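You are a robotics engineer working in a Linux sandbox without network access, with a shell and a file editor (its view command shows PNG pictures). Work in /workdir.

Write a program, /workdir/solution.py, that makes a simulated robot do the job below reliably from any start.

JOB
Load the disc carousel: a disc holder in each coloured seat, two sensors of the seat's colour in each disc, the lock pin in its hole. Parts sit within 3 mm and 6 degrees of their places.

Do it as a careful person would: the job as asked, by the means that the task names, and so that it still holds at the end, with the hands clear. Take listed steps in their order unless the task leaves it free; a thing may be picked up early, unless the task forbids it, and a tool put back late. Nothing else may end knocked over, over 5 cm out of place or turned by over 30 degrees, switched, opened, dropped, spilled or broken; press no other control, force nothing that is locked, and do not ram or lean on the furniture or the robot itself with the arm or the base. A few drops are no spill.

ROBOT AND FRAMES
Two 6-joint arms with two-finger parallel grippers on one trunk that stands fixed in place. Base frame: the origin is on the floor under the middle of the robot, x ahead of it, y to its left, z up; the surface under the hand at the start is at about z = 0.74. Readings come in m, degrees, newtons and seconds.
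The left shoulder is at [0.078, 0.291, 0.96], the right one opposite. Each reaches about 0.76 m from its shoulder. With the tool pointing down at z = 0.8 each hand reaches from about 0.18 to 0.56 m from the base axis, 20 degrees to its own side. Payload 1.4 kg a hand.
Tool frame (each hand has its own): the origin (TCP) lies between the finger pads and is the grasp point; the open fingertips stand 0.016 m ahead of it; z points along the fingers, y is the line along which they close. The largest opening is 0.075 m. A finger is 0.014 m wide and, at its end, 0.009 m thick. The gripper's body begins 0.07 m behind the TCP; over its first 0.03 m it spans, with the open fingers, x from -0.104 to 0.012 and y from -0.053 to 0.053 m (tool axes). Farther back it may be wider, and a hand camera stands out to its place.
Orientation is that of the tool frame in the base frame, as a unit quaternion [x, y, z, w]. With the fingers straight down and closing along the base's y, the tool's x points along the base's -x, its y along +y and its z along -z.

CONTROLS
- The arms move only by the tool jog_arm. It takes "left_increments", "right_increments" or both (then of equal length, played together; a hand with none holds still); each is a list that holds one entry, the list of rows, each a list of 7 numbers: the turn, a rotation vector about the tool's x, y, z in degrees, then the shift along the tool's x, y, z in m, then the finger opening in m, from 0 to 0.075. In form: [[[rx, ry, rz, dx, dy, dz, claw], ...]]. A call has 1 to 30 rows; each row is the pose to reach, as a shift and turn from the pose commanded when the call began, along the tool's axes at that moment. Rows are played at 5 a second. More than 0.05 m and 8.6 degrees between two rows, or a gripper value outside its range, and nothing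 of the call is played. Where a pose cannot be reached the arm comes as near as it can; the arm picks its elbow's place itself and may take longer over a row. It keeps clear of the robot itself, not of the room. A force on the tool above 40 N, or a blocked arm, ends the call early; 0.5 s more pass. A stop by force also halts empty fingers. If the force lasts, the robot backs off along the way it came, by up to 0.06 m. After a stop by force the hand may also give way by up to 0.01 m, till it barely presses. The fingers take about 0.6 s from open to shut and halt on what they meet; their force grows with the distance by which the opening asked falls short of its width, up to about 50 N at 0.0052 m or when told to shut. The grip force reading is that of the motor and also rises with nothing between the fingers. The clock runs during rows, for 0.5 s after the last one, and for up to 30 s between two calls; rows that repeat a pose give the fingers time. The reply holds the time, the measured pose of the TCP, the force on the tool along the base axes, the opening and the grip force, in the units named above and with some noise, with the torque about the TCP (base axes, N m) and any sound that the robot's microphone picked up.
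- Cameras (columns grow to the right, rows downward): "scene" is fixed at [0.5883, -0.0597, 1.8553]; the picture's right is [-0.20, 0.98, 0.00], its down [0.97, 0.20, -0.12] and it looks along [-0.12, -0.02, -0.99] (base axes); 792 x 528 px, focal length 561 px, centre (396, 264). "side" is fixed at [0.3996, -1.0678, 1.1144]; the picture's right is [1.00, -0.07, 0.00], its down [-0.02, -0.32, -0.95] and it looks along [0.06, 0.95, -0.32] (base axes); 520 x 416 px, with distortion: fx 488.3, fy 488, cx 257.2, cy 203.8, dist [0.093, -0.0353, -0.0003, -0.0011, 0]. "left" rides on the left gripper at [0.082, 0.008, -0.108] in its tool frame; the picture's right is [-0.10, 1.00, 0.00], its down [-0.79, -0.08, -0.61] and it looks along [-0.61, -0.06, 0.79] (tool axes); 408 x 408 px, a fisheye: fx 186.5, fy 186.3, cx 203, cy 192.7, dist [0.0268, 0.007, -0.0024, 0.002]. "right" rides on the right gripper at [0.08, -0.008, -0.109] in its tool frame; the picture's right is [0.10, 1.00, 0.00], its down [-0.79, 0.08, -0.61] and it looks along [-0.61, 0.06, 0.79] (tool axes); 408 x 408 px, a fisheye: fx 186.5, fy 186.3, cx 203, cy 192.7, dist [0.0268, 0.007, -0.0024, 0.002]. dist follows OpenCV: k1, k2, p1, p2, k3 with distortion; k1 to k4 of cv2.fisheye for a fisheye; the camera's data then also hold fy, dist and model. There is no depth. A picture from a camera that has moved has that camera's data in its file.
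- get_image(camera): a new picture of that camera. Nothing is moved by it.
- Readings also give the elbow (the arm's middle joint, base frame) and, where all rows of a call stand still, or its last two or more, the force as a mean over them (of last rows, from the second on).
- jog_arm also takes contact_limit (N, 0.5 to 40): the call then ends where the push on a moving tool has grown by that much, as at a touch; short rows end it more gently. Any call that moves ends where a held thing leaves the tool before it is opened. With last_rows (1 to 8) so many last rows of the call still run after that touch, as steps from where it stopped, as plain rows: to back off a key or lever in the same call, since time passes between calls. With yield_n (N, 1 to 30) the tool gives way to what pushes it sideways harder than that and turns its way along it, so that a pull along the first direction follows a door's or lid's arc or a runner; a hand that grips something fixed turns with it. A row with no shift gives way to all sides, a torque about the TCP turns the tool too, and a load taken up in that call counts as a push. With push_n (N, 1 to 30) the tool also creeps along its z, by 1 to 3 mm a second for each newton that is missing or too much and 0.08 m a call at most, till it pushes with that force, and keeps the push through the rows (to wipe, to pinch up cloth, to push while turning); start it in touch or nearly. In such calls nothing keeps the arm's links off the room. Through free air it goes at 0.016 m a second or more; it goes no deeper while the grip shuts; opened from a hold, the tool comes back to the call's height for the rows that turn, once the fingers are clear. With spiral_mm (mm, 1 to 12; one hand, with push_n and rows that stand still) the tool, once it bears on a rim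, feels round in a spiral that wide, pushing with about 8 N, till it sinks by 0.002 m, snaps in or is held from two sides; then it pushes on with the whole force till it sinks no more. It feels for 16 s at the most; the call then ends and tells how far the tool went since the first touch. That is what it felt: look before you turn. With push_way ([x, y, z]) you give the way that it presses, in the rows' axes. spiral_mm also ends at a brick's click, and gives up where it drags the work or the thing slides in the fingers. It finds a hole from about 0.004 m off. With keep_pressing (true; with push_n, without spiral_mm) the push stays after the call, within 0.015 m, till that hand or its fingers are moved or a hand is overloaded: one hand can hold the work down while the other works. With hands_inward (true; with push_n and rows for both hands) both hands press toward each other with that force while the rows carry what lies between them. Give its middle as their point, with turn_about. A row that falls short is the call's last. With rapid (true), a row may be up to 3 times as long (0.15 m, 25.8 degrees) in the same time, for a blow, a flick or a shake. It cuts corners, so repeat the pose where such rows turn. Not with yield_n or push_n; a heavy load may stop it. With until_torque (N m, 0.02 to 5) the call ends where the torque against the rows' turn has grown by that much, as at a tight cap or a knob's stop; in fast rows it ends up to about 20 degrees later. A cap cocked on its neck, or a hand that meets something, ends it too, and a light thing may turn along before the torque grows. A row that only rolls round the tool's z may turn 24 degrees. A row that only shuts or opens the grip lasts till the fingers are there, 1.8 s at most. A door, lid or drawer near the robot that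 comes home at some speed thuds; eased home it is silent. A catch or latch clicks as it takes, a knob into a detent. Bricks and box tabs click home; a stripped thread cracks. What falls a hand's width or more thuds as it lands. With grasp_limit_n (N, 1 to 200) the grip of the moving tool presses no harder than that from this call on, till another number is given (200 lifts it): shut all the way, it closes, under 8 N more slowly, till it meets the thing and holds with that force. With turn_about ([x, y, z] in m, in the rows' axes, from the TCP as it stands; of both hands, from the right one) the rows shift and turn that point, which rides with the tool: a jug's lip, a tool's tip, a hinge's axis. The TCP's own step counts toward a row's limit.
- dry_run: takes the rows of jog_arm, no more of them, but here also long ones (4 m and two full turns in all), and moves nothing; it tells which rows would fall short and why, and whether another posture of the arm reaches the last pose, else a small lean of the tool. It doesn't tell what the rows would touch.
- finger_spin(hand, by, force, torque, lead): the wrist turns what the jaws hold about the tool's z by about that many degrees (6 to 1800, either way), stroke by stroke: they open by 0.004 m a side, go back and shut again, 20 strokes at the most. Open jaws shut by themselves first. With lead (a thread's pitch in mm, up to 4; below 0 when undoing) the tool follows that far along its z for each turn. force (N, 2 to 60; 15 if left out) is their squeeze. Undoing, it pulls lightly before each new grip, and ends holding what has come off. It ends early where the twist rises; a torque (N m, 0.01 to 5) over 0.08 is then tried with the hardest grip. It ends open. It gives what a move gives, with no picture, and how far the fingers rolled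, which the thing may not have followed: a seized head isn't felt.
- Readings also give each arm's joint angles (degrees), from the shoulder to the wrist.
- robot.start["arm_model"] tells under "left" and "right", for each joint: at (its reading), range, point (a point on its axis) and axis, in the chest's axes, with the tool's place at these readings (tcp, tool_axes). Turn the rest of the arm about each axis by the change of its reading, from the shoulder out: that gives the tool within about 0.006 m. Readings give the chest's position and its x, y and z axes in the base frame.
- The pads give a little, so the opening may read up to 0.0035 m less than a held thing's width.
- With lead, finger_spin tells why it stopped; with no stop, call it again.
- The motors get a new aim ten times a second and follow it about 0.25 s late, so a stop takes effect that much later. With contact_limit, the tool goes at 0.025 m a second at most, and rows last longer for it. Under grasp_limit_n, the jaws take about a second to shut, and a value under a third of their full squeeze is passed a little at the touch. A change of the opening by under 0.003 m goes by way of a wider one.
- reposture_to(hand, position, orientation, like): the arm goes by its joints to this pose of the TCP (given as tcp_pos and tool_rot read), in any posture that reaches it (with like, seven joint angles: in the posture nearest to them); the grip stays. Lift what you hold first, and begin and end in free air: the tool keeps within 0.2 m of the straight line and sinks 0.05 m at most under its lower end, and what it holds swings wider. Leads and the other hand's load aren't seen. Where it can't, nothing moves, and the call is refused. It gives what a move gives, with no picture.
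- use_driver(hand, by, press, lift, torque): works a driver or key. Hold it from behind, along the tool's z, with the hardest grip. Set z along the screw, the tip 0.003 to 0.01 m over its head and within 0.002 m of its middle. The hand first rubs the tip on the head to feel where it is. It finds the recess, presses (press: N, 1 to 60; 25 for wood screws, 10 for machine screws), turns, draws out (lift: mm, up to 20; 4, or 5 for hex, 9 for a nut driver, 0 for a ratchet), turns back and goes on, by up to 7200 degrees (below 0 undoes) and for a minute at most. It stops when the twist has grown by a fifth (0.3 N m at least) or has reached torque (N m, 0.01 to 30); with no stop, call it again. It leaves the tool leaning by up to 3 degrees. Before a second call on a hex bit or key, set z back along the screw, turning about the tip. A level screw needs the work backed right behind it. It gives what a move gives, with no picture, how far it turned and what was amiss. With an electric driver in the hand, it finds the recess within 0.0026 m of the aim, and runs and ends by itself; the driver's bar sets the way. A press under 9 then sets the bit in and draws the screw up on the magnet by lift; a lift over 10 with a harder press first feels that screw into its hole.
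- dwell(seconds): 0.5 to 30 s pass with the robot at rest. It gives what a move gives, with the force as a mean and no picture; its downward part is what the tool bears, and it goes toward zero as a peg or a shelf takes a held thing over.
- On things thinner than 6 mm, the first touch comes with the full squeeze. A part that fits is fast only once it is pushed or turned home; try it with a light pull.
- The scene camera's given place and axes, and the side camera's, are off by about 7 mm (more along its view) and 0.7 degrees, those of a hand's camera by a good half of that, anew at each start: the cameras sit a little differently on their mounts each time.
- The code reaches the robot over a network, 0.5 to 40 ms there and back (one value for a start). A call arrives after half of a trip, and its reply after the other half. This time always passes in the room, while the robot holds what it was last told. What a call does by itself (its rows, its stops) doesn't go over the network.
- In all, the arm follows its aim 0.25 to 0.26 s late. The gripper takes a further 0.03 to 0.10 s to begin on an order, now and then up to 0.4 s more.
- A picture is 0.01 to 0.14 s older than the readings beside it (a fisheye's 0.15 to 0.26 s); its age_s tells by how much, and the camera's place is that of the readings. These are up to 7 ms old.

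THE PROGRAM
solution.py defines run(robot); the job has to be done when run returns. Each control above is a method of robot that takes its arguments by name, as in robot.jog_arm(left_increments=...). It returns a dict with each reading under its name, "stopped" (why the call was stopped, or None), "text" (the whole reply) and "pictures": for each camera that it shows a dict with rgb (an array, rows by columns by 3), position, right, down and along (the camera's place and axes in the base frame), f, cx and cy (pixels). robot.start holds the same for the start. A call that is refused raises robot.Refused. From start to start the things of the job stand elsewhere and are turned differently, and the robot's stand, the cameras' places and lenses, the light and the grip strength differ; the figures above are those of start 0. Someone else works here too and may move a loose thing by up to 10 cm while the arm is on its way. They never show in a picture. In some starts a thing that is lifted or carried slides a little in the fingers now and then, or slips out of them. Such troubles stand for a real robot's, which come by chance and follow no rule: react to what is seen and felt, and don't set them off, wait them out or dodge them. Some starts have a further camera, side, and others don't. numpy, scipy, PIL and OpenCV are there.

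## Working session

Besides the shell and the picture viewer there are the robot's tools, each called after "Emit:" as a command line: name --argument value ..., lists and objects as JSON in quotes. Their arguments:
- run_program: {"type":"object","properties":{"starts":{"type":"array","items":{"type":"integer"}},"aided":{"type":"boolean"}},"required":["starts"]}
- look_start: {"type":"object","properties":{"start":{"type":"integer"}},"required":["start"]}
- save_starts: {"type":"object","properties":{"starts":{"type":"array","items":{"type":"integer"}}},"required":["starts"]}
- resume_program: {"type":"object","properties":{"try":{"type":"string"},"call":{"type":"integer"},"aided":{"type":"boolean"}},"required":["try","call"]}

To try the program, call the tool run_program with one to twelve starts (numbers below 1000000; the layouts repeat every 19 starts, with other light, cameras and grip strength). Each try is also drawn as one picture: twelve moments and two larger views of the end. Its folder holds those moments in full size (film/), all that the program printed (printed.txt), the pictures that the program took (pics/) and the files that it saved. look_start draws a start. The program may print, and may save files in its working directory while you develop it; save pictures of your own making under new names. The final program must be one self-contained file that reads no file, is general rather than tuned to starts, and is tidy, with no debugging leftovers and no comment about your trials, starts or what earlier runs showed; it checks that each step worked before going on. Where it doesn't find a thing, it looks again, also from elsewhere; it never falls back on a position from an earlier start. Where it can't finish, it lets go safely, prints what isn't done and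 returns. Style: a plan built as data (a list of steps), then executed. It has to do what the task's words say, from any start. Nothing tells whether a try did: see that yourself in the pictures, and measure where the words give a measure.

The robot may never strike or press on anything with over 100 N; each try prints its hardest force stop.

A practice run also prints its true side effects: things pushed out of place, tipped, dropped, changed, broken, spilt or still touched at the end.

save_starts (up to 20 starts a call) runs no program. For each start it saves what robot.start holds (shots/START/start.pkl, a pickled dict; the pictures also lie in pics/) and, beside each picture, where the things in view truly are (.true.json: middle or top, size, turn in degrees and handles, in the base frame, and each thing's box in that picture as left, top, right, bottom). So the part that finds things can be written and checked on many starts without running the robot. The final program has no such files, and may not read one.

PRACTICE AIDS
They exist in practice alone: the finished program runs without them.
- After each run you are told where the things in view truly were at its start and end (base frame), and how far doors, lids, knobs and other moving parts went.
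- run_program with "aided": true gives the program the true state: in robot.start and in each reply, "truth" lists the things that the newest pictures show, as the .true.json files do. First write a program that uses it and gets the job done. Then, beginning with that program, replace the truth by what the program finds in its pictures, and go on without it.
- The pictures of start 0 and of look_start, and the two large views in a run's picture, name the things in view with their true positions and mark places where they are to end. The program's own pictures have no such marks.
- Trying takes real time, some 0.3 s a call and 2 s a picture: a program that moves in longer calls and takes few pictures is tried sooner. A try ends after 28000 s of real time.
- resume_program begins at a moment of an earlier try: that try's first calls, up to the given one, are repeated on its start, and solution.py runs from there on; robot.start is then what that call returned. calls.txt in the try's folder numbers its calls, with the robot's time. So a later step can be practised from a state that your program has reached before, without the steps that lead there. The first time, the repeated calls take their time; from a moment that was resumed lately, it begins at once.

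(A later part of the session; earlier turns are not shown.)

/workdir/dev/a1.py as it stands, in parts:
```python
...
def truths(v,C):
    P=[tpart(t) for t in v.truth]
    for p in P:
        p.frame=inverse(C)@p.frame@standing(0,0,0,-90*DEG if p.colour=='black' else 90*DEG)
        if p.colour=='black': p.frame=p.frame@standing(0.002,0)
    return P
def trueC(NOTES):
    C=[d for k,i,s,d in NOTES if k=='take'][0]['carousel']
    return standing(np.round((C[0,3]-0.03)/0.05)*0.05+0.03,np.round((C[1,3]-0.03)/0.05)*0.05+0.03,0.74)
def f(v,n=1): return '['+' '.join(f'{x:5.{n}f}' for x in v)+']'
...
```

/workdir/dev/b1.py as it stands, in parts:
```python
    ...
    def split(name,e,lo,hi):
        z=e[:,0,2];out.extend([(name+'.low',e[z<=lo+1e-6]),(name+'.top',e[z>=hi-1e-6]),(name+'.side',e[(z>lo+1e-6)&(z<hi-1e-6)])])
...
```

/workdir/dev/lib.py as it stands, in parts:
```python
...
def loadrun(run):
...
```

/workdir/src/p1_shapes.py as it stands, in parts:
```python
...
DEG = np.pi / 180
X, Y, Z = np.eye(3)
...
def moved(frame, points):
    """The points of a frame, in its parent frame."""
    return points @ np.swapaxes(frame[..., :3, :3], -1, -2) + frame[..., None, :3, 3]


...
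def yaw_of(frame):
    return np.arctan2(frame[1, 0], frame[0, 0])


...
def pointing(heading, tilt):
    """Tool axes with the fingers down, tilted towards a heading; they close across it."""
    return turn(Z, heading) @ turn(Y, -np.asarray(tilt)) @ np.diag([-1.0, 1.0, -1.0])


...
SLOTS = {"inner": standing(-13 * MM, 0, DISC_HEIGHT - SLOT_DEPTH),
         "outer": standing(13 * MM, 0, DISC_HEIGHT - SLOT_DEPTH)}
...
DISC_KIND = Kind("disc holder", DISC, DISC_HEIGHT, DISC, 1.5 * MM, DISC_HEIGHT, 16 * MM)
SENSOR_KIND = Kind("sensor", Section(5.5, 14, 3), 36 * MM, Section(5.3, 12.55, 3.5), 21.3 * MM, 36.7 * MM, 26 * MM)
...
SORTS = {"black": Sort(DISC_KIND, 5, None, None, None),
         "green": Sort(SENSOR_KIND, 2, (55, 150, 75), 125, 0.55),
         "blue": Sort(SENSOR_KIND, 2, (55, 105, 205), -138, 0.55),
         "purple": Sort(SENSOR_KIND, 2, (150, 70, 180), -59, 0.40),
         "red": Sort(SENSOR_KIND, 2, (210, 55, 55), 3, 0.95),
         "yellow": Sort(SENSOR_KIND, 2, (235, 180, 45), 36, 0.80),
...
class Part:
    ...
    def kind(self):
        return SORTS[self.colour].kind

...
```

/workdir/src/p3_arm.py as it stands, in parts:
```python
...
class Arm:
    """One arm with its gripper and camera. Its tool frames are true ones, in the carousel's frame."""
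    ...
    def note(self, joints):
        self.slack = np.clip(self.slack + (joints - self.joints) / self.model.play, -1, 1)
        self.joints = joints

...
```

Emit:
run_program --starts '[7,8,9,11]' --aided true

```text
start 7: the program ran to its end; ended at 1138 s after 941 calls; force stops 0; side effects: none; picture: runs/015_start7/film.png
truly, at the start (base frame, m): disc holder middle [0.34, 0.032, 0.75], turned -28.0 degrees; green-top sensor middle [0.222, -0.279, 0.758], turned 30.0 degrees; green-top sensor middle [0.472, -0.509, 0.758], turned -61.0 degrees; disc holder middle [0.555, 0.162, 0.75], turned -115.0 degrees; blue-top sensor middle [0.498, -0.268, 0.758], turned 57.0 degrees; blue-top sensor middle [0.227, -0.355, 0.758], turned 126.0 degrees; disc holder middle [0.541, -0.132, 0.75], turned -54.0 degrees; purple-top sensor middle [0.227, -0.519, 0.758], turned 28.0 degrees; purple-top sensor middle [0.304, -0.657, 0.758], turned -3.0 degrees; disc holder middle [0.237, 0.113, 0.75], turned 160.0 degrees; red-top sensor middle [0.523, -0.591, 0.758], turned -104.0 degrees; red-top sensor middle [0.327, -0.319, 0.758], turned -163.0 degrees; disc holder middle [0.45, -0.016, 0.75], turned -114.0 degrees; yellow-top sensor middle [0.274, -0.277, 0.758], turned 154.0 degrees; yellow-top sensor middle [0.326, -0.398, 0.758], turned -165.0 degrees; lock pin middle [0.564, -0.375, 0.763], turned -50.0 degrees
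truly, at the end (base frame, m): disc holder middle [0.407, -0.085, 0.796], turned 162.0 degrees; green-top sensor middle [0.294, -0.232, 0.815], turned -55.0 degrees; green-top sensor middle [0.315, -0.217, 0.815], turned 125.0 degrees; disc holder middle [0.407, -0.256, 0.796], turned 18.0 degrees; blue-top sensor middle [0.412, -0.27, 0.815], turned 20.0 degrees; blue-top sensor middle [0.404, -0.245, 0.815], turned -163.0 degrees; disc holder middle [0.307, -0.224, 0.796], turned -55.0 degrees; purple-top sensor middle [0.485, -0.169, 0.815], turned -90.0 degrees; purple-top sensor middle [0.458, -0.17, 0.815], turned -90.0 degrees; disc holder middle [0.47, -0.17, 0.796], turned 90.0 degrees; red-top sensor middle [0.404, -0.095, 0.815], turned -19.0 degrees; red-top sensor middle [0.413, -0.07, 0.815], turned -18.0 degrees; disc holder middle [0.306, -0.117, 0.796], turned -127.0 degrees; yellow-top sensor middle [0.295, -0.108, 0.815], turned 53.0 degrees; yellow-top sensor middle [0.315, -0.124, 0.815], turned -127.0 degrees; lock pin middle [0.564, -0.375, 0.763], turned -50.0 degrees
not home
not home
lock pin in its hole no such part can be reached
lock pin in its hole no such part can be reached
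lock pin in its hole no such part can be reached
lock pin in its hole no such part can be reached
real 1377 in calls 1298 calls 942

start 8: the program ran to its end; ended at 2561 s after 2191 calls; force stops 0; side effects: none; picture: runs/015_start8/film.png
truly, at the start (base frame, m): disc holder middle [0.247, 0.044, 0.75], turned 167.0 degrees; green-top sensor middle [0.223, -0.305, 0.758], turned 80.0 degrees; green-top sensor middle [0.266, -0.222, 0.758], turned -15.0 degrees; disc holder middle [0.239, 0.201, 0.75], turned -82.0 degrees; blue-top sensor middle [0.525, -0.287, 0.758], turned -88.0 degrees; blue-top sensor middle [0.539, -0.399, 0.758], turned 160.0 degrees; disc holder middle [0.349, 0.119, 0.75], turned -58.0 degrees; purple-top sensor middle [0.428, -0.223, 0.758], turned -11.0 degrees; purple-top sensor middle [0.49, -0.198, 0.758], turned -16.0 degrees; disc holder middle [0.502, 0.199, 0.75], turned -119.0 degrees; red-top sensor middle [0.199, -0.108, 0.758], turned -59.0 degrees; red-top sensor middle [0.427, -0.585, 0.758], turned 114.0 degrees; disc holder middle [0.439, 0.352, 0.75], turned 129.0 degrees; yellow-top sensor middle [0.519, -0.005, 0.758], turned 54.0 degrees; yellow-top sensor middle [0.244, -0.414, 0.758], turned 115.0 degrees; lock pin middle [0.221, -0.243, 0.763], turned -179.0 degrees
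truly, at the end (base frame, m): disc holder middle [0.307, -0.122, 0.796], turned -52.0 degrees; green-top sensor middle [0.295, -0.131, 0.815], turned 128.0 degrees; green-top sensor middle [0.315, -0.115, 0.815], turned 127.0 degrees; disc holder middle [0.306, -0.018, 0.796], turned -126.0 degrees; blue-top sensor middle [0.403, -0.143, 0.816], turned -163.0 degrees; blue-top sensor middle [0.409, -0.162, 0.815], turned -163.0 degrees; disc holder middle [0.47, -0.071, 0.796], turned 89.0 degrees; purple-top sensor middle [0.484, -0.071, 0.815], turned -90.0 degrees; purple-top sensor middle [0.458, -0.071, 0.815], turned 90.0 degrees; disc holder middle [0.408, -0.157, 0.796], turned 17.0 degrees; red-top sensor middle [0.412, 0.03, 0.815], turned 162.0 degrees; red-top sensor middle [0.404, 0.006, 0.815], turned 163.0 degrees; disc holder middle [0.407, 0.016, 0.796], turned 163.0 degrees; yellow-top sensor middle [0.295, -0.009, 0.815], turned 53.0 degrees; yellow-top sensor middle [0.316, -0.025, 0.815], turned -126.0 degrees; lock pin middle [0.221, -0.243, 0.763], turned -179.0 degrees
disc holder in the yellow seat the left arm was stopped: stopped in row 4 (left hand): the held thing left the tool; the commanded pose is now the measured one
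not home
not home
not home
not home
not home
not home
not home
red sensor in the outer slot the left arm was stopped: row 3 (row 3: joint 4 at its end (1 is at the shoulder); short by 0.014 m and 1.0 degrees)
lock pin in its hole no such part can be reached
lock pin in its hole no such part can be reached
lock pin in its hole no such part can be reached
lock pin in its hole no such part can be reached
real 3097 in calls 2977 calls 2192

start 9: the program ran to its end; ended at 1438 s after 1173 calls; force stops 9, the hardest at 40 N; side effects: none; picture: runs/015_start9/film.png
truly, at the start (base frame, m): disc holder middle [0.339, 0.335, 0.75], turned 68.0 degrees; green-top sensor middle [0.391, -0.141, 0.758], turned -159.0 degrees; green-top sensor middle [0.594, -0.467, 0.758], turned 99.0 degrees; disc holder middle [0.49, 0.147, 0.75], turned -38.0 degrees; blue-top sensor middle [0.452, -0.522, 0.758], turned -179.0 degrees; blue-top sensor middle [0.648, -0.415, 0.758], turned -110.0 degrees; disc holder middle [0.584, 0.227, 0.75], turned 75.0 degrees; purple-top sensor middle [0.636, -0.28, 0.758], turned -145.0 degrees; purple-top sensor middle [0.323, -0.19, 0.758], turned 170.0 degrees; disc holder middle [0.476, 0.324, 0.75], turned -126.0 degrees; red-top sensor middle [0.695, -0.262, 0.758], turned 72.0 degrees; red-top sensor middle [0.331, -0.077, 0.758], turned -31.0 degrees; disc holder middle [0.609, 0.134, 0.75], turned 178.0 degrees; yellow-top sensor middle [0.59, -0.14, 0.758], turned -91.0 degrees; yellow-top sensor middle [0.32, -0.337, 0.758], turned 39.0 degrees; lock pin middle [0.328, -0.452, 0.763], turned -70.0 degrees
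truly, at the end (base frame, m): disc holder middle [0.407, 0.034, 0.796], turned -126.0 degrees; green-top sensor middle [0.395, -0.082, 0.819], turned 126.0 degrees; green-top sensor middle [0.415, -0.066, 0.815], turned -53.0 degrees; disc holder middle [0.406, -0.073, 0.796], turned -52.0 degrees; blue-top sensor middle [0.502, -0.096, 0.815], turned -156.0 degrees; blue-top sensor middle [0.513, -0.118, 0.815], turned -156.0 degrees; disc holder middle [0.569, -0.02, 0.796], turned 91.0 degrees; purple-top sensor middle [0.636, -0.28, 0.758], turned -145.0 degrees; purple-top sensor middle [0.537, 0.017, 0.795], turned 30.0 degrees; disc holder middle [0.507, 0.067, 0.796], turned 162.0 degrees; red-top sensor middle [0.695, -0.262, 0.758], turned 72.0 degrees; red-top sensor middle [0.512, 0.081, 0.815], turned 163.0 degrees; disc holder middle [0.507, -0.105, 0.796], turned 24.0 degrees; yellow-top sensor middle [0.394, 0.043, 0.815], turned -127.0 degrees; yellow-top sensor middle [0.415, 0.028, 0.815], turned 54.0 degrees; lock pin middle [0.328, -0.452, 0.763], turned -70.0 degrees
nner slot the right arm was stopped: stopped in row 1 (right hand): the arm was blocked (hand on something outside); the commanded pose is now the measured one
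purple sensor in the inner slot the right arm was stopped: stopped in row 1 (right hand): the arm was blocked (hand on something outside); the commanded pose is now the measured one
purple sensor in the outer slot the right arm was stopped: stopped in row 1 (right hand): the force on the tool passed its limit at 40 N (the readings are from after the stop); the commanded pose is now the measured one
purple sensor in the outer slot the right arm was stopped: stopped in row 1 (right hand): the force on the tool passed its limit at 40 N (the readings are from after the stop); the commanded pose is now the measured one
purple sensor in the outer slot the right arm was stopped: stopped in row 1 (right hand): the force on the tool passed its limit at 40 N (the readings are from after the stop); the commanded pose is now the measured one
purple sensor in the outer slot the right arm was stopped: stopped in row 1 (right hand): the force on the tool passed its limit at 40 N (the readings are from after the stop); the commanded pose is now the measured one
red sensor in the inner slot the right arm was stopped: stopped in row 1 (right hand): the force on the tool passed its limit at 40 N (the readings are from after the stop); the commanded pose is now the measured one
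red sensor in the inner slot the right arm was stopped: stopped in row 1 (right hand): the force on the tool passed its limit at 40 N (the readings are from after the stop); the commanded pose is now the measured one
red sensor in the inner slot the right arm was stopped: stopped in row 1 (right hand): the force on the tool passed its limit at 40 N (the readings are from after the stop); the commanded pose is now the measured one
red sensor in the inner slot the right arm was stopped: stopped in row 1 (right hand): the force on the tool passed its limit at 40 N (the readings are from after the stop); the commanded pose is now the measured one
red sensor in the outer slot the right arm was stopped: stopped in row 1 (right hand): the arm was blocked (hand on something outside); the commanded pose is now the measured one
lock pin in its hole no such part can be reached
lock pin in its hole no such part can be reached
lock pin in its hole no such part can be reached
lock pin in its hole no such part can be reached
real 1743 in calls 1638 calls 1174

start 11: the program ran to its end; ended at 913 s after 714 calls; force stops 0; side effects: none; picture: runs/015_start11/film.png
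truly, at the start (base frame, m): disc holder middle [0.372, 0.187, 0.75], turned 11.0 degrees; green-top sensor middle [0.595, -0.021, 0.758], turned 53.0 degrees; green-top sensor middle [0.585, -0.34, 0.758], turned 119.0 degrees; disc holder middle [0.308, 0.35, 0.75], turned 2.0 degrees; blue-top sensor middle [0.276, 0.014, 0.758], turned -27.0 degrees; blue-top sensor middle [0.294, -0.088, 0.758], turned 144.0 degrees; disc holder middle [0.528, 0.384, 0.75], turned 111.0 degrees; purple-top sensor middle [0.522, -0.094, 0.758], turned 175.0 degrees; purple-top sensor middle [0.582, -0.165, 0.758], turned 169.0 degrees; disc holder middle [0.54, 0.179, 0.75], turned 81.0 degrees; red-top sensor middle [0.282, -0.211, 0.758], turned 89.0 degrees; red-top sensor middle [0.481, -0.15, 0.758], turned 6.0 degrees; disc holder middle [0.414, 0.301, 0.75], turned -108.0 degrees; yellow-top sensor middle [0.527, -0.143, 0.758], turned 1.0 degrees; yellow-top sensor middle [0.377, -0.44, 0.758], turned -60.0 degrees; lock pin middle [0.513, -0.261, 0.763], turned -113.0 degrees
truly, at the end (base frame, m): disc holder middle [0.47, 0.186, 0.75], turned 6.0 degrees; green-top sensor middle [0.345, -0.031, 0.815], turned -55.0 degrees; green-top sensor middle [0.365, -0.017, 0.815], turned -55.0 degrees; disc holder middle [0.52, 0.03, 0.796], turned 89.0 degrees; blue-top sensor middle [0.276, 0.014, 0.758], turned -27.0 degrees; blue-top sensor middle [0.294, -0.088, 0.758], turned 144.0 degrees; disc holder middle [0.457, 0.116, 0.796], turned 162.0 degrees; purple-top sensor middle [0.535, 0.029, 0.815], turned 89.0 degrees; purple-top sensor middle [0.508, 0.031, 0.815], turned -90.0 degrees; disc holder middle [0.356, -0.023, 0.796], turned -54.0 degrees; red-top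 sensor middle [0.454, 0.105, 0.815], turned 162.0 degrees; red-top sensor middle [0.462, 0.129, 0.815], turned 162.0 degrees; disc holder middle [0.356, 0.084, 0.796], turned -125.0 degrees; yellow-top sensor middle [0.344, 0.092, 0.815], turned -126.0 degrees; yellow-top sensor middle [0.365, 0.078, 0.815], turned 54.0 degrees; lock pin middle [0.513, -0.261, 0.763], turned -113.0 degrees
disc holder in the blue seat the fingers missed the part
disc holder in the blue seat the fingers missed the part
disc holder in the blue seat the part has been moved
disc holder in the blue seat no such part can be reached
blue sensor in the inner slot its disc holder is missing
blue sensor in the inner slot its disc holder is missing
blue sensor in the inner slot its disc holder is missing
blue sensor in the inner slot its disc holder is missing
blue sensor in the outer slot its disc holder is missing
blue sensor in the outer slot its disc holder is missing
blue sensor in the outer slot its disc holder is missing
blue sensor in the outer slot its disc holder is missing
lock pin in its hole no such part can be reached
lock pin in its hole no such part can be reached
lock pin in its hole no such part can be reached
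lock pin in its hole no such part can be reached
real 1083 in calls 1004 calls 715
```

```bash
cd /workdir; cat > dev/a2.py <<'EOF'
from a1 import *
# per put: true in-hand error and true offsets at each sight
def analyse(run,verbose=()):
    LOG,NOTES,V=loadrun(run);C=trueC(NOTES)
    takes=[(i,s,d) for k,i,s,d in NOTES if k=='take']
    for n,(i0,side,tk) in enumerate(takes):
        i1=takes[n+1][0] if n+1<len(takes) else 1e9
        S=[(i,d) for k,i,s,d in NOTES if k=='sight' and i0<i<=i1];P=[d for k,i,s,d in NOTES if k=='put' and i0<i<=i1]
        if not S or not P: print(run,i0,tk['colour'],'no put');continue
        rows=[]
        for i,d in S:
            v=V[i-1];T=truths(v,C);F=d['tool']@d['held'];kind=SORTS[d['colour']].kind
            cand=[p for p in T if p.colour==d['colour']]
            if not cand: continue
            mid=lambda G:G[:3,3]+kind.height/2*Z
            t=min(cand,key=lambda p:np.linalg.norm(p.frame[:3,3]-F[:3,3]));tt=[x for x,p in zip(v.truth,T) if p is t][0]
            H=pointing(yaw_of(d['tool'])+np.pi,0)
            e=H.T@(moved(F,kind.height/2*Z[None])[0]-mid(t.frame))*1000;per={DISC_KIND:360,SENSOR_KIND:180}.get(kind,1e-3)
            ey=((yaw_of(F)-yaw_of(t.frame))/DEG+per/2)%per-per/2
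            G=P[0]['goal'];he=''
            if d['holder'] is not None:
                th=min([p for p in T if p.colour=='black'],key=lambda p:np.linalg.norm(p.frame[:3,3]-d['holder'][:3,3]))
                sl=min(SLOTS.values(),key=lambda s:np.linalg.norm((d['holder']@s)[:2,3]-G[:2,3]));G=th.frame@sl
                he=np.r_[(H.T@((d['holder']@sl)[:3,3]-G[:3,3])*1000)[:2],(yaw_of(d['holder'])-yaw_of(th.frame))/DEG]
            rows.append((i-1,np.r_[e,ey],tt.get('tilt',0),np.r_[H.T@(t.frame[:3,3]-G[:3,3])*1000*(1,1,-1),((yaw_of(t.frame)-yaw_of(G))/DEG+per/2)%per-per/2],he,v.note['located']))
        if not rows: continue
        hs=[r[4] for r in rows if len(r[4])]
        print(run,i0,side[0],tk['colour'][:3],f"w{tk['width']*1000:.0f} t{np.arcsin(-tk['grasp'][2,0])/DEG:.0f} el{V[S[-1][0]-1].note['q'][2]/DEG:.0f} n{len(S)-3}",'err',f(np.mean([r[1] for r in rows[1:4]] or [rows[0][1]],0)),'tilt',rows[1][2] if len(rows)>1 else '','slot err',f(np.mean(hs,0)) if hs else '','end',f(rows[-1][3]),'' if rows[0][5] else 'unloc')
        if i0 in verbose:
            for r in rows: print('     ',r[0],'err',f(r[1]),'tilt',r[2],'off',f(r[3]),f(r[4]),r[5])
if __name__=='__main__':
    for a in sys.argv[1:]:
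        a=a.split(':');analyse(a[0],list(map(int,a[1:])))
EOF
export OMP_NUM_THREADS=1 OPENBLAS_NUM_THREADS=1; python3 dev/a2.py 015_7 015_8 015_9 015_11
```

```text
015_7 42 r bla w58 t-0 el60 n1 err [ -1.8   0.0   2.4   0.1] tilt 0 slot err  end [  0.0   0.0   3.0   0.0] unloc
015_7 76 r bla w58 t-0 el93 n1 err [ -0.4  -0.0   0.2   0.1] tilt 1 slot err  end [  0.6  -0.7   1.0   0.0] 
015_7 107 r bla w54 t-0 el106 n16 err [ -0.9  -0.1  -1.6   0.1] tilt 22 slot err  end [ -2.7  -1.6   9.0  -2.0] 
015_7 319 r bla w58 t16 el129 n16 err [  1.2   1.6  -0.4   2.8] tilt 34 slot err  end [ -4.4  -5.2   7.0  -5.0] 
015_7 539 l bla w54 t-0 el113 n1 err [ -0.5  -0.2   0.6   0.0] tilt 0 slot err  end [  0.7  -1.3  -0.0   0.0] unloc
015_7 570 r bla w58 t-0 el110 n1 err [ -0.1  -0.0  -0.0  -0.1] tilt 1 slot err  end [  0.1   0.9   1.0   1.0] 
015_7 603 r gre w11 t-0 el129 n1 err [ -0.3   0.0   0.8  -0.1] tilt 1 slot err [ -0.2  -0.3  -0.3] end [  0.2   0.2   1.0  -0.0] unloc
015_7 636 r gre w11 t-0 el127 n1 err [ -0.0  -0.2   0.2   0.2] tilt 0 slot err [  0.4   0.1  -0.6] end [  0.9  -0.2  -0.0   0.0] unloc
015_7 671 r blu w11 t-8 el81 n1 err [ -0.6  -0.4   0.8  -0.1] tilt 0 slot err [ -0.3   0.1   0.0] end [ -0.7   0.4  -0.0  -1.0] 
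015_7 704 r blu w25 t-0 el100 n1 err [  0.2   0.0  -0.6  -1.1] tilt 0 slot err [  0.2   0.2   0.2] end [  0.1   0.4  -0.0   2.0] 
015_7 733 r pur w11 t-0 el88 n1 err [ -1.4  -0.2   2.5   0.1] tilt 1 slot err [ -0.5   0.2   0.4] end [ -0.0   0.0  -0.0   0.0] unloc
015_7 768 r pur w11 t-0 el78 n1 err [ -1.3   0.1   1.5  -0.0] tilt 1 slot err [ -0.2  -0.1   0.5] end [  1.0  -0.0  -0.0   0.0] 
015_7 796 r red w25 t22 el101 n2 err [ -1.1   0.0   2.4   0.7] tilt 0 slot err [  1.0  -0.3  -0.1] end [  0.1  -1.5  -0.0  -1.0] unloc
015_7 838 r red w25 t-0 el67 n1 err [  0.0  -0.0   0.4   0.1] tilt 0 slot err [  1.0  -0.6  -0.3] end [ -0.2  -1.4  -0.0   0.0] 
015_7 869 r yel w11 t-0 el104 n1 err [  0.1  -0.2   0.4  -0.1] tilt 1 slot err [ -0.2  -0.7   0.3] end [ -0.2  -0.4  -0.0  -0.0] 
015_7 900 r yel w25 t-8 el121 n1 err [ -0.0  -0.2  -0.6  -1.2] tilt 0 slot err [  0.7  -0.1  -0.4] end [  1.6  -1.2  -0.0  -0.0] 
015_8 42 r bla w58 t-0 el53 n1 err [  0.2  -0.3   0.0  -0.1] tilt 1 slot err  end [ -0.7   0.7   1.0   0.0] 
015_8 79 l bla w58 t-0 el84 n1 err [  0.5   0.5  -1.3   0.0] tilt 1 slot err  end [ -0.4  -0.1   0.0  -1.0] unloc
015_8 115 black no put
015_8 131 l bla w54 t-0 el90 n1 err [ -0.3   0.3   0.3   0.0] tilt 0 slot err  end [ -0.6  -1.0   2.0   1.0] unloc
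015_8 169 r bla w58 t-8 el61 n16 err [ -0.2   0.4  -0.4  -0.1] tilt 1 slot err  end [ -1.1   1.7   1.0   1.0] 
015_8 406 l bla w58 t-0 el70 n1 err [  0.2  -0.1   0.2  -0.1] tilt 0 slot err  end [ -0.1  -0.9   1.0   0.0] unloc
015_8 445 l bla w54 t-0 el124 n1 err [ -0.2   0.2   0.3  -0.0] tilt 0 slot err  end [  0.5   0.1  -0.0   0.0] unloc
015_8 475 r bla w54 t-0 el87 n16 err [  3.1   0.2  -3.3   3.2] tilt 2 slot err  end [  1.7  -1.9   5.0   1.0] unloc
015_8 707 r gre w11 t-8 el102 n16 err [  0.4   0.3   1.1   0.2] tilt 3 slot err [  0.1  -0.5  -0.1] end [  0.8  -2.0   8.0  -2.0] 
015_8 938 r gre w25 t-8 el84 n16 err [  1.1  -0.0   0.5   0.1] tilt 2 slot err [ -0.2   0.1   0.2] end [ -2.2  -0.6   7.0  -1.0] 
015_8 1171 r blu w11 t-0 el51 n16 err [ -0.1  -0.2  -2.2  -0.2] tilt 1 slot err [ -0.2   0.5  -0.2] end [ -3.2  -0.5   4.0  -0.0] unloc
015_8 1403 r blu w11 t8 el90 n16 err [  0.0   0.0   0.0   0.2] tilt 2 slot err [  0.1   0.8  -0.1] end [  1.2   0.7   9.0  -1.0] unloc
015_8 1634 r pur w11 t-0 el52 n1 err [  0.2  -0.0   0.3  -0.2] tilt 0 slot err [  0.2   0.2   0.1] end [  1.0   0.0  -0.0   1.0] 
015_8 1681 r pur w11 t-16 el74 n1 err [ -0.1  -0.1  -0.2  -0.0] tilt 2 slot err [  0.3   0.1   0.2] end [  1.3   0.0   1.0   2.0] 
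015_8 1732 r red w11 t-0 el30 n16 err [ -1.2   0.0   1.4  -0.2] tilt 2 slot err [  0.1  -0.2   0.1] end [ -0.2   0.6   1.0   0.0] unloc
015_8 1965 red no put
015_8 1977 r red w25 t-8 el75 n4 err [  1.1  -0.8   0.5  -0.1] tilt 2 slot err  end [ -1.7   1.0  -0.0   1.0] 
015_8 2053 l red w11 t-0 el57 n1 err [  0.3   0.6  -0.6  -0.3] tilt 0 slot err [ -0.5  -0.3  -0.9] end [ -0.7  -0.1  -0.0  -1.0] 
015_8 2089 r yel w11 t-0 el76 n1 err [  0.5  -0.3  -0.2  -0.0] tilt 1 slot err [ -0.8  -0.1   0.3] end [ -0.6   0.2   1.0  -0.0] unloc
015_8 2140 r yel w11 t22 el104 n1 err [  2.1  -0.2   0.0   0.0] tilt 2 slot err [ -0.1   0.0   0.1] end [ -1.6  -0.2   2.0  -1.0] 
015_9 42 l bla w58 t33 el50 n3 err [ -1.2  -0.2   1.1  -0.4] tilt 2 slot err  end [  0.0  -0.0   0.0   0.0] unloc
015_9 98 l bla w58 t-0 el59 n1 err [ -0.7  -0.1   0.8  -0.2] tilt 1 slot err  end [ -0.3  -0.8   2.0   0.0] unloc
015_9 129 l bla w54 t-0 el92 n16 err [  2.1   1.0  -3.3   0.3] tilt 0 slot err  end [ -0.6  -1.0   3.0  -1.0] unloc
015_9 327 l bla w58 t-0 el62 n1 err [ -0.3  -0.2   0.3  -0.3] tilt 0 slot err  end [ -0.3   1.4   1.0   1.0] 
015_9 366 l bla w58 t28 el133 n2 err [  3.1   0.7  -2.4   2.7] tilt 1 slot err  end [ -1.4  -0.8  -0.0  -3.0] 
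015_9 414 r bla w58 t-0 el50 n1 err [ -0.5   0.1   0.0  -0.0] tilt 1 slot err  end [ -0.1   0.9   0.0   0.0] unloc
015_9 457 r gre w11 t-24 el67 n2 err [ -0.8  -0.3   0.3  -0.1] tilt 0 slot err [ -0.4   0.1   0.1] end [ -0.0   0.4  -0.0  -1.0] unloc
015_9 501 r gre w11 t41 el70 n16 err [ -8.3  -0.6   0.0  -0.3] tilt 2 slot err [ -0.4   0.4  -0.3] end [  7.5   0.7  10.0  -5.0] 
015_9 732 r blu w11 t16 el49 n7 err [ -2.5  -0.3   2.1  -0.5] tilt 0 slot err [ -0.6  -0.4  -0.4] end [ -1.2  -0.9   2.0   0.0] unloc
015_9 826 r blu w25 t37 el120 n1 err [ -2.4  -0.5   0.5  -0.1] tilt 0 slot err  end [  2.8   0.0  -0.0   0.0] unloc
015_9 860 r blu w11 t16 el58 n2 err [  0.2   0.2   0.4   0.0] tilt 0 slot err [ -0.3  -0.2  -0.4] end [ -0.4   0.1  -0.0   0.0] 
015_9 897 r pur w25 t33 el15 n8 err [ -0.6  -0.1   0.3  -0.6] tilt 1 slot err [  1.4  -0.6   0.3] end [  1.0   0.8   9.0   1.0] 
015_9 1016 purple no put
015_9 1019 purple no put
015_9 1020 purple no put
015_9 1021 purple no put
015_9 1022 purple no put
015_9 1023 purple no put
015_9 1024 purple no put
015_9 1033 l red w25 t-8 el52 n1 err [  0.1  -0.1  -0.1  -0.1] tilt 1 slot err [  0.8  -0.2  -0.2] end [  1.1  -0.7  -0.0   1.0] 
015_9 1067 r yel w11 t16 el64 n4 err [ -0.7  -0.2   1.0  -0.3] tilt 0 slot err [  0.2  -0.4  -0.1] end [ -0.2   1.0  -0.0  -0.0] unloc
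015_9 1114 r yel w11 t-16 el53 n1 err [ -0.0  -0.1   0.5   0.0] tilt 1 slot err  end [ -0.0  -0.0  -0.0  -0.0] 
015_9 1145 l yel w11 t-0 el85 n1 err [  0.6   0.3  -0.6  -0.2] tilt 0 slot err [  0.0   0.1   0.1] end [ -0.2   0.0  -0.0  -0.0] 
015_11 42 l bla w58 t-0 el47 n1 err [ -1.3   0.4   1.8   0.1] tilt 2 slot err  end [  1.4  -0.4   3.0   0.0] unloc
015_11 80 l bla w54 t-0 el64 n1 err [ -1.0  -0.1   0.7  -0.1] tilt 0 slot err  end [  0.9   0.1   1.0   0.0] 
015_11 108 l bla w54 t-0 el106 n1 err [ -1.1  -0.3   1.2  -0.0] tilt 0 slot err  end [  0.6   0.6   2.0   0.0] unloc
015_11 138 l bla w54 t-0 el62 n1 err [ -0.5   0.5   0.1   0.3] tilt 0 slot err  end [  1.4  -0.4   1.0   0.0] 
015_11 169 black no put
015_11 183 black no put
015_11 202 black no put
015_11 207 r gre w11 t16 el87 n3 err [ -2.3  -0.2   1.4   0.3] tilt 1 slot err [  0.1   0.1  -0.2] end [  1.0  -0.6  -0.0   0.0] unloc
015_11 260 r gre w11 t33 el88 n1 err [ -0.2  -0.0   0.4  -0.1] tilt 0 slot err [  0.0   0.2   0.2] end [  0.0   1.4  -0.0  -1.0] 
015_11 291 r pur w11 t33 el51 n10 err [ -2.5  -0.4   1.5  -0.2] tilt 0 slot err [  0.5   0.3  -0.4] end [  0.2   1.0   1.0   0.0] unloc
015_11 428 r pur w11 t16 el124 n1 err [  0.7  -0.5  -0.4   0.1] tilt 0 slot err  end [ -1.4   0.4  -0.0   0.0] 
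015_11 465 l pur w11 t-16 el53 n1 err [  0.2   0.3  -0.0   0.0] tilt 0 slot err [ -0.2   0.5   0.2] end [  0.7  -0.0  -0.0   0.0] 
015_11 500 l red w11 t22 el97 n1 err [  0.1   0.0   0.2  -0.4] tilt 0 slot err [ -0.0  -0.2   0.0] end [ -0.5  -0.4  -0.0   0.0] unloc
015_11 531 r red w11 t-0 el107 n1 err [  0.2  -0.4  -0.3  -0.0] tilt 1 slot err  end [  0.0   0.0  -0.0  -0.0] 
015_11 561 l red w11 t-0 el61 n1 err [  0.5   0.4  -0.1   0.1] tilt 1 slot err [ -0.3  -0.1  -0.2] end [ -0.7  -1.1  -0.0   0.0] 
015_11 594 r yel w11 t8 el51 n8 err [ -1.3   0.2   1.5  -0.0] tilt 1 slot err [  0.2  -0.7  -0.3] end [  0.2   1.0   1.0  -0.0] unloc
015_11 683 r yel w25 t-0 el56 n1 err [ -0.1  -0.8   0.0  -0.1] tilt 0 slot err [  0.2  -0.1  -0.8] end [  0.6   0.3  -0.0  -1.0] 
```

```bash
cd /workdir; export OMP_NUM_THREADS=1 OPENBLAS_NUM_THREADS=1; python3 dev/a2.py 015_7:107:319 | grep -A7 "^015_7 \(107\|319\)" | cut -c1-120;  python3 dev/a2.py 015_8:707:1403:475 | grep -A9 "^015_8 \(707\|1403\|475\)" | cut -c1-120; awk '$1>=705 && $1<=790' runs/015_start8/log.txt | cut -c1-150
```

```text
015_7 107 r bla w54 t-0 el106 n16 err [ -0.9  -0.1  -1.6   0.1] tilt 22 slot err  end [ -2.7  -1.6   9.0  -2.0] 
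      120 err [  0.2  -0.2   0.5  -0.5] tilt 0 off [-150.3 -89.3 -45.0  12.0] [] True
      125 err [ -0.3   0.3  -1.3   0.6] tilt 22 off [ -2.8  -0.2  24.0  -1.0] [] True
      128 err [ -0.9  -0.5  -1.4   0.2] tilt 22 off [  0.0   0.2  10.0   0.0] [] True
      139 err [ -1.5  -0.2  -2.1  -0.3] tilt 21 off [  0.8  -0.4   9.0   0.0] [] True
      151 err [ -1.6  -0.2  -1.8  -0.0] tilt 20 off [  2.8   0.7   9.0   1.0] [] True
      163 err [ -0.8  -0.4  -1.8   0.2] tilt 20 off [  0.6   1.0   9.0   0.0] [] True
      175 err [ -0.4  -0.2  -1.5   1.7] tilt 19 off [  1.6  -1.0   9.0  -1.0] [] True
--
015_7 319 r bla w58 t16 el129 n16 err [  1.2   1.6  -0.4   2.8] tilt 34 slot err  end [ -4.4  -5.2   7.0  -5.0] 
      333 err [  0.9  -0.5   0.2  -1.8] tilt 0 off [-239.4  74.8 -46.0   0.0] [] True
      338 err [  0.8   0.4  -0.7   5.2] tilt 34 off [ -1.8   0.9  25.0  -6.0] [] True
      341 err [  1.4   2.0   0.4   3.3] tilt 34 off [ -0.7  -0.0  15.0  -5.0] [] True
      352 err [  1.4   2.2  -0.8  -0.2] tilt 18 off [ -7.9  -0.3   8.0   0.0] [] True
      364 err [  1.5   2.2  -0.2  -0.4] tilt 16 off [ -2.6  -1.6   8.0   1.0] [] True
      376 err [  1.6   2.0  -0.9  -0.1] tilt 13 off [ -3.4  -2.7   6.0   0.0] [] True
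      388 err [  1.5   2.4  -0.3  -0.1] tilt 12 off [ -2.4  -2.6   6.0   1.0] [] True
015_8 475 r bla w54 t-0 el87 n16 err [  3.1   0.2  -3.3   3.2] tilt 2 slot err  end [  1.7  -1.9   5.0   1.0] unloc
      503 err [ -1.3   0.2   0.1   0.1] tilt 0 off [-296.4  76.2 -46.0  87.0] [] False
      507 err [  3.4  -0.1  -3.6   4.4] tilt 2 off [ -1.5  -5.1  22.0  -6.0] [] True
      510 err [  3.1   0.3  -3.3   3.2] tilt 2 off [  0.4  -4.5   6.0  -4.0] [] True
      521 err [  2.7   0.3  -3.1   2.0] tilt 2 off [  0.1  -0.4   2.0  -3.0] [] True
      533 err [  2.6   0.3  -2.8   1.2] tilt 3 off [  0.0  -0.4   2.0  -2.0] [] True
      545 err [  2.6   0.3  -2.7   1.3] tilt 3 off [  0.0  -0.4   2.0  -2.0] [] True
      557 err [  2.4   0.1  -2.6   1.6] tilt 3 off [  0.0  -0.4   2.0  -2.0] [] True
      569 err [  2.4  -0.1  -2.8   0.5] tilt 2 off [  0.0  -0.4   2.0  -1.0] [] True
      581 err [  1.8   0.6  -2.9   0.4] tilt 3 off [  0.4  -1.4   2.0  -1.0] [] True
--
015_8 707 r gre w11 t-8 el102 n16 err [  0.4   0.3   1.1   0.2] tilt 3 slot err [  0.1  -0.5  -0.1] end [  0.8  -2.0   8
      734 err [  0.4  -0.5   1.4  -0.0] tilt 3 off [ 23.9 -122.9 -55.0  40.3] [] True
      738 err [  0.3   0.7   0.9   0.3] tilt 3 off [  2.1   1.4  29.0  -1.0] [  0.4  -0.1   0.1] True
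      741 err [  0.8  -0.1   1.2   0.0] tilt 3 off [  0.9   3.0  11.0  -0.0] [  0.5  -0.2  -0.1] True
      752 err [  0.1   0.4   1.1   0.2] tilt 3 off [  0.9   3.0   9.0  -1.0] [  0.6  -0.2  -0.4] True
      764 err [  0.8  -0.1   1.1  -0.1] tilt 4 off [  0.1   2.4   9.0  -1.0] [ -0.0  -0.6   0.1] True
      776 err [  0.7   0.2   1.2   0.2] tilt 4 off [  0.7   1.6   9.0  -1.0] [  0.1  -0.6   0.2] True
      788 err [  0.5   0.2   1.0  -0.5] tilt 5 off [  0.9   3.0   9.0  -0.0] [  0.2  -0.5  -0.1] True
      800 err [  0.2   0.1   1.1  -0.0] tilt 5 off [  1.5   2.2   9.0  -1.0] [  0.4  -0.5  -0.1] True
      812 err [  0.1  -0.4   0.8  -0.1] tilt 6 off [  2.2   2.8   9.0  -0.0] [  0.4  -0.4  -0.2] True
--
015_8 1403 r blu w11 t8 el90 n16 err [  0.0   0.0   0.0   0.2] tilt 2 slot err [  0.1   0.8  -0.1] end [  1.2   0.7   9.
      1430 err [ -0.3  -1.1  -0.2   0.8] tilt 2 off [-194.9 -180.8 -57.0 -36.9] [] False
      1434 err [ -0.2  -0.1  -0.2   0.0] tilt 2 off [  2.8  -0.9  28.0  -0.0] [  0.2   0.7   0.1] True
      1437 err [  0.4   0.5   0.7   0.7] tilt 3 off [  3.0  -5.0  12.0  -1.0] [  0.2   0.8  -0.1] True
      1448 err [ -0.1  -0.3  -0.3   0.0] tilt 3 off [  1.8  -1.2   9.0  -0.0] [  0.0   0.6   0.2] True
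      1460 err [ -0.1   0.5   0.4   0.1] tilt 3 off [  4.3  -2.5  10.0  -0.0] [ -0.0   0.6   0.4] True
      1472 err [  0.4   0.2  -0.2   0.1] tilt 3 off [  0.5  -3.7   9.0  -0.0] [  0.1   0.7   0.1] True
      1484 err [ -0.0  -0.2  -0.1   0.1] tilt 4 off [  1.8  -1.2   9.0  -0.0] [  0.0   0.7   0.2] True
      1496 err [  0.0  -0.0  -0.1   0.1] tilt 4 off [  1.2  -2.4   9.0  -0.0] [  0.1   0.8  -0.0] True
      1508 err [  0.1  -0.3  -0.3  -0.3] tilt 4 off [  1.8  -1.2   9.0  -0.0] [ -0.0   0.8   0.1] True
 706   look r True 183 0.84 tip moved [0.5 -1.6 0.0] q [22, 40, 83, 63, 91, 1]
 706     refit black 94 0.94 [-2.4 3.1 0.0][0.0 0.0 0.1] at [28.5 -86.9 46.0] -72.0
 706   placed off [-0.6 0.3 0.0][0.0 0.0 0.0]
 706 STEP green sensor in the inner slot loose 11
 706  TAKE right green [-114.9 -151.8 0.0] tilt -8 w [10.6] pad [0.0 0.0 26.0] skew [0. 0.] cost 0.2 last True
 709   look r True 136 1.01 tip moved [-0.8 -2.6 -0.2] q [12, 19, 125, 48, 89, 30]
 709     refit green 53 0.91 [-0.0 0.0 0.0][0.0 0.0 0.1] at [-114.4 -151.7 0.0] 74.7
 710   line z [57.9] miss [-2.2 -3.3 -2.5] F [-2.3, -0.3, 2.6]
 712   look r True 117 0.99 tip moved [-0.3 -2.5 -0.3] q [12, 23, 127, 41, 88, 29]
 712     refit green 44 0.9 [-0.0 0.5 0.0][0.0 0.0 1.4] at [-114.9 -151.6 0.0] 76.1
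 720   settle False 8 [-2.0 -5.9 -2.8] -> [-0.1 -3.0 -1.0][-0.8 -0.1 -0.1]
 721   line z [35.9] miss [-2.3 -2.7 -0.7] F [-0.3, 0.1, 1.3]
 729   settle False 8 [-2.4 -2.8 -0.6] -> [-1.1 -3.3 0.3][-0.9 0.2 -0.1]
 731   look r True 113 1.0 tip moved [0.0 -1.8 0.0] q [12, 26, 128, 37, 89, 29]
 731     refit green 36 0.84 [0.4 -0.1 0.0][0.0 0.0 -0.7] at [-114.7 -151.3 0.0] 75.4
 732   grip [0.0 9.0] 50.1
 734   look r True 109 1.0 tip moved [-0.3 -1.7 -0.2] q [12, 26, 128, 37, 89, 29]
 735   line z [71.7] miss [-3.7 -1.3 -0.5] F [-0.6, 0.1, -2.1]
 735   held off [0.0 0.1 -0.2][0.1 -0.0 0.0]
 735  PUT [-63.5 -45.8 57.0]
 738   look r True 171 1.02 tip moved [-0.3 -0.8 0.3] q [47, 20, 112, 53, 99, -76]
 738     refit black 72 0.95 [0.2 -0.1 0.0][0.0 0.0 0.4] at [-74.2 -53.5 46.0] -143.9
 739   line z [108.1] miss [-0.8 -1.5 -3.5] F [-0.1, 0.6, 1.7]
 741   look r True 164 1.01 tip moved [-0.7 -1.0 -1.8] q [47, 22, 114, 50, 99, -77]
 741     refit black 67 0.97 [-0.0 0.1 0.0][0.0 0.0 -0.2] at [-74.2 -53.5 46.0] -144.1
 749   settle False 8 [-2.5 -3.4 0.8] -> [-1.1 -0.8 4.1][-0.8 1.2 -0.2]
 750   dip [9.6] moved [-2.1 -3.0 -5.4] F [-1.0, -0.8, 2.6]
 752   look r True 161 1.01 tip moved [-1.0 -0.4 0.2] q [47, 23, 113, 50, 98, -76]
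 752     refit black 67 0.94 [0.0 -0.0 0.0][0.0 0.0 -0.3] at [-74.2 -53.5 46.0] -144.4
 752   MISSED [-3.1 -2.9 8.0]
 753   dip [-4.5] moved [0.4 -0.5 4.0] F [-1.4, -1.1, 0.4]
 761   settle False 8 [-3.7 -4.5 2.9] -> [-1.2 -1.7 3.6][-1.2 1.3 -0.7]
 762   dip [9.2] moved [-1.7 -3.1 -5.0] F [-1.6, -0.5, 3.9]
 764   look r True 167 1.0 tip moved [-0.7 0.2 0.2] q [47, 23, 112, 51, 99, -76]
 764     refit black 68 0.97 [0.1 0.3 0.0][0.0 0.0 0.5] at [-74.1 -53.8 46.0] -143.9
 764   MISSED [-2.4 -3.1 7.9]
 765   dip [-4.6] moved [0.3 0.1 4.4] F [-2.2, -1.0, 1.1]
 773   settle False 8 [-3.2 -4.2 3.2] -> [-0.7 -1.4 2.8][-1.7 1.9 -0.8]
 774   dip [8.3] moved [-2.1 -2.8 -4.1] F [-2.6, -1.2, 2.9]
 776   look r True 165 1.01 tip moved [0.0 -0.1 0.1] q [47, 23, 112, 51, 99, -76]
 776     refit black 67 0.99 [0.0 0.1 0.0][0.0 0.0 0.1] at [-74.1 -53.9 46.0] -143.8
 776   MISSED [-1.8 -3.1 7.8]
 777   dip [-4.7] moved [0.9 0.3 5.4] F [0.7, 1.3, 0.3]
 785   settle False 8 [-2.2 -4.3 4.1] -> [-0.0 -0.7 3.4][-1.6 1.9 -0.6]
 786   dip [9.0] moved [-2.5 -3.5 -4.9] F [-1.5, -0.8, 3.1]
 788   look r True 173 1.0 tip moved [-1.7 -1.0 0.4] q [47, 24, 111, 52, 99, -76]
 788     refit black 64 0.98 [0.1 0.1 0.0][0.0 0.0 -0.3] at [-74.1 -54.1 46.0] -144.1
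 788   MISSED [-3.1 -4.0 8.1]
 789   dip [-4.4] moved [-1.2 -0.4 3.8] F [-4.1, -5.2, -0.2]
```

```bash
cd /workdir; cat > dev/a3.py <<'EOF'
from a1 import *
for run in sys.argv[1:]:
    LOG,NOTES,V=loadrun(run)
    for side in('left','right'):
        I=[d for k,i,s,d in NOTES if k=='inch' and s==side and not d['dip']];S=[d for k,i,s,d in NOTES if k=='settle' and s==side and d['over']]
        if not I: continue
        st=np.array([d['steps'] for d in I])/DEG;sh=np.array([d['short'] for d in I])/DEG;mv=np.array([d['q']-d['q0'] for d in I])/DEG
        print(run,side,len(I),'settles ok',np.mean([d['ok'] for d in S]).round(2),'n',np.mean([d['n'] for d in S]).round(1))
        print('   brk-',f(I[-1]['breakaway'][0]/Arm.BREAKAWAY),'brk+',f(I[-1]['breakaway'][1]/Arm.BREAKAWAY))
        print('   short-',f([sh[st[:,k]<0,k].mean() if (st[:,k]<0).any() else 0 for k in range(6)],2),'short+',f([sh[st[:,k]>0,k].mean() if (st[:,k]>0).any() else 0 for k in range(6)],2))
        print('   sd',f([sh[st[:,k]!=0,k].std() for k in range(6)],2),'still mean',f([mv[st[:,k]==0,k].mean() for k in range(6)],2),'sd',f([mv[st[:,k]==0,k].std() for k in range(6)],2))
        # lag after long moves
        L=[(d['cmds'][-1]-d['q'],d['q']-d['q0']) for k,i,s,d in NOTES if k=='send' and s==side and len(d['cmds'])>5]
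        lag,tr=np.array(L).transpose(1,0,2)/DEG
        print('   lag-',f([np.median(lag[(lag[:,k]<0),k]) for k in range(6)],2),'lag+',f([np.median(lag[(lag[:,k]>0),k]) for k in range(6)],2))
EOF
export OMP_NUM_THREADS=1 OPENBLAS_NUM_THREADS=1; python3 dev/a3.py 015_7 015_8 015_9 015_11 2>&1 | grep -v Warn
```

```text
  ret = _var(a, axis=axis, dtype=dtype, out=out, ddof=ddof,
  arrmean = um.true_divide(arrmean, div, out=arrmean,
  ret = ret.dtype.type(ret / rcount)
  print('   sd',f([sh[st[:,k]!=0,k].std() for k in range(6)],2),'still mean',f([mv[st[:,k]==0,k].mean() for k in range(6)],2),'sd',f([mv[st[:,k]==0,k].std() for k in range(6)],2))
  ret = ret.dtype.type(ret / rcount)
015_7 left 2 settles ok 1.0 n 1.0
   brk- [  1.0   1.0   1.0   1.0   1.0   1.0] brk+ [  1.0   1.0   1.0   0.8   1.0   1.0]
   short- [ 0.00 -0.18  0.00  0.05  0.00  0.00] short+ [-0.02  0.05  0.00 -0.41  0.12 -0.13]
   sd [ 0.00  0.12   nan  0.23  0.00  0.00] still mean [ 0.14   nan  0.04   nan  0.02  0.03] sd [ 0.00   nan  0.05   nan  0.00  0.00]
   lag- [-0.22 -0.63 -0.77 -0.20 -0.24 -0.37] lag+ [ 0.13  0.89  1.08  0.54  0.08  0.31]
015_7 right 329 settles ok 0.28 n 6.8
   brk- [  1.2   1.2   1.0   0.8   0.7   1.0] brk+ [  1.6   0.6   0.9   0.6   0.7   0.7]
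   short- [ 0.01  0.01  0.00  0.11 -0.04 -0.04] short+ [ 0.06 -0.09 -0.01 -0.05  0.01 -0.01]
   sd [ 0.11  0.33  0.16  0.36  0.20  0.13] still mean [-0.00  0.01 -0.01 -0.01 -0.01 -0.01] sd [ 0.07  0.04  0.10  0.09  0.07  0.04]
   lag- [-0.16 -0.80 -0.49 -0.48 -0.21 -0.22] lag+ [ 0.15  0.49  0.64  0.27  0.10  0.15]
015_8 left 40 settles ok 0.4 n 6.2
   brk- [  1.0   1.2   1.0   1.4   0.8   0.7] brk+ [  1.2   1.2   1.0   1.0   0.9   0.7]
   short- [-0.07  0.06  0.00  1.08 -0.10 -0.03] short+ [ 0.11  0.10  0.00 -0.03 -0.01 -0.05]
   sd [ 0.11  0.46   nan  3.00  0.16  0.12] still mean [-0.01  0.00 -0.33 -0.02 -0.00 -0.01] sd [ 0.06  0.04  1.82  0.16  0.04  0.06]
   lag- [-0.11 -0.90 -0.46 -0.46 -0.26 -0.29] lag+ [ 0.13  0.83  0.51  0.22  0.22  0.25]
015_8 right 1144 settles ok 0.02 n 7.9
   brk- [  1.0   1.6   0.7   1.6   1.6   1.5] brk+ [  1.4   1.2   1.6   0.7   0.6   0.6]
   short- [ 0.03  0.22 -0.05  0.37  0.39  0.02] short+ [ 0.20 -0.06  0.55  0.90 -0.11 -0.08]
   sd [ 0.19  0.30  0.85  0.44  0.25  0.16] still mean [-0.03  0.15 -0.08  0.23  0.10  0.04] sd [ 0.08  0.24  0.35  0.44  0.15  0.09]
   lag- [-0.13 -1.35 -0.42 -0.88 -0.62 -0.33] lag+ [ 0.24  0.52  0.71  0.14  0.17  0.17]
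015_9 left 168 settles ok 0.32 n 6.4
   brk- [  1.2   1.5   1.6   1.4   1.1   0.7] brk+ [  1.1   1.0   1.0   1.3   0.9   1.1]
   short- [ 0.15  0.06  0.36  0.17  0.01 -0.01] short+ [ 0.09 -0.21  0.00  0.05 -0.01 -0.01]
   sd [ 0.06  0.19  0.27  0.33  0.12  0.12] still mean [ 0.01 -0.00  0.09 -0.05  0.00  0.01] sd [ 0.05  0.03  0.16  0.13  0.03  0.04]
   lag- [-0.20 -0.92 -0.55 -0.26 -0.26 -0.31] lag+ [ 0.05  0.58  0.24  0.41  0.20  0.22]
015_9 right 305 settles ok 0.29 n 6.1
   brk- [  1.2   1.0   1.6   1.2   1.1   0.8] brk+ [  1.3   0.8   1.6   1.0   1.0   0.9]
   short- [ 0.04  0.02  0.36  0.35  0.01 -0.01] short+ [ 0.06  0.07  1.37 -0.16 -0.00 -0.00]
   sd [ 0.06  0.74  1.29  0.70  0.16  0.14] still mean [-0.00  0.03 -0.09  0.19  0.00  0.01] sd [ 0.06  0.30  0.50  0.42  0.05  0.05]
   lag- [-0.20 -0.96 -0.41 -0.52 -0.39 -0.31] lag+ [ 0.15  0.84  0.50  0.21  0.36  0.26]
015_11 left 32 settles ok 0.86 n 3.6
   brk- [  1.1   1.2   0.8   1.0   0.8   0.9] brk+ [  1.1   0.8   1.0   0.9   1.0   0.7]
   short- [ 0.09  0.08 -0.19  0.01 -0.10 -0.01] short+ [ 0.09 -0.12  0.00 -0.05  0.01 -0.05]
   sd [ 0.04  0.27  0.44  0.19  0.12  0.12] still mean [ 0.00 -0.01  0.05  0.10  0.01  0.01] sd [ 0.06  0.03  0.14  0.19  0.03  0.05]
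   lag- [-0.20 -0.86 -0.61 -0.44 -0.20 -0.19] lag+ [ 0.17  0.68  0.42  0.30  0.12  0.24]
015_11 right 149 settles ok 0.52 n 5.1
   brk- [  1.0   1.1   1.6   0.6   0.7   0.6] brk+ [  1.3   0.9   1.1   1.3   0.8   0.9]
   short- [-0.01  0.02  0.20 -0.17 -0.05 -0.02] short+ [ 0.09 -0.06  0.06 -0.02 -0.02 -0.01]
   sd [ 0.07  0.21  0.32  0.26  0.12  0.12] still mean [ 0.00 -0.00  0.05 -0.00 -0.00  0.00] sd [ 0.05  0.04  0.18  0.19  0.04  0.04]
   lag- [-0.17 -0.76 -0.62 -0.42 -0.17 -0.28] lag+ [ 0.16  0.62  0.58  0.29  0.33  0.23]
```

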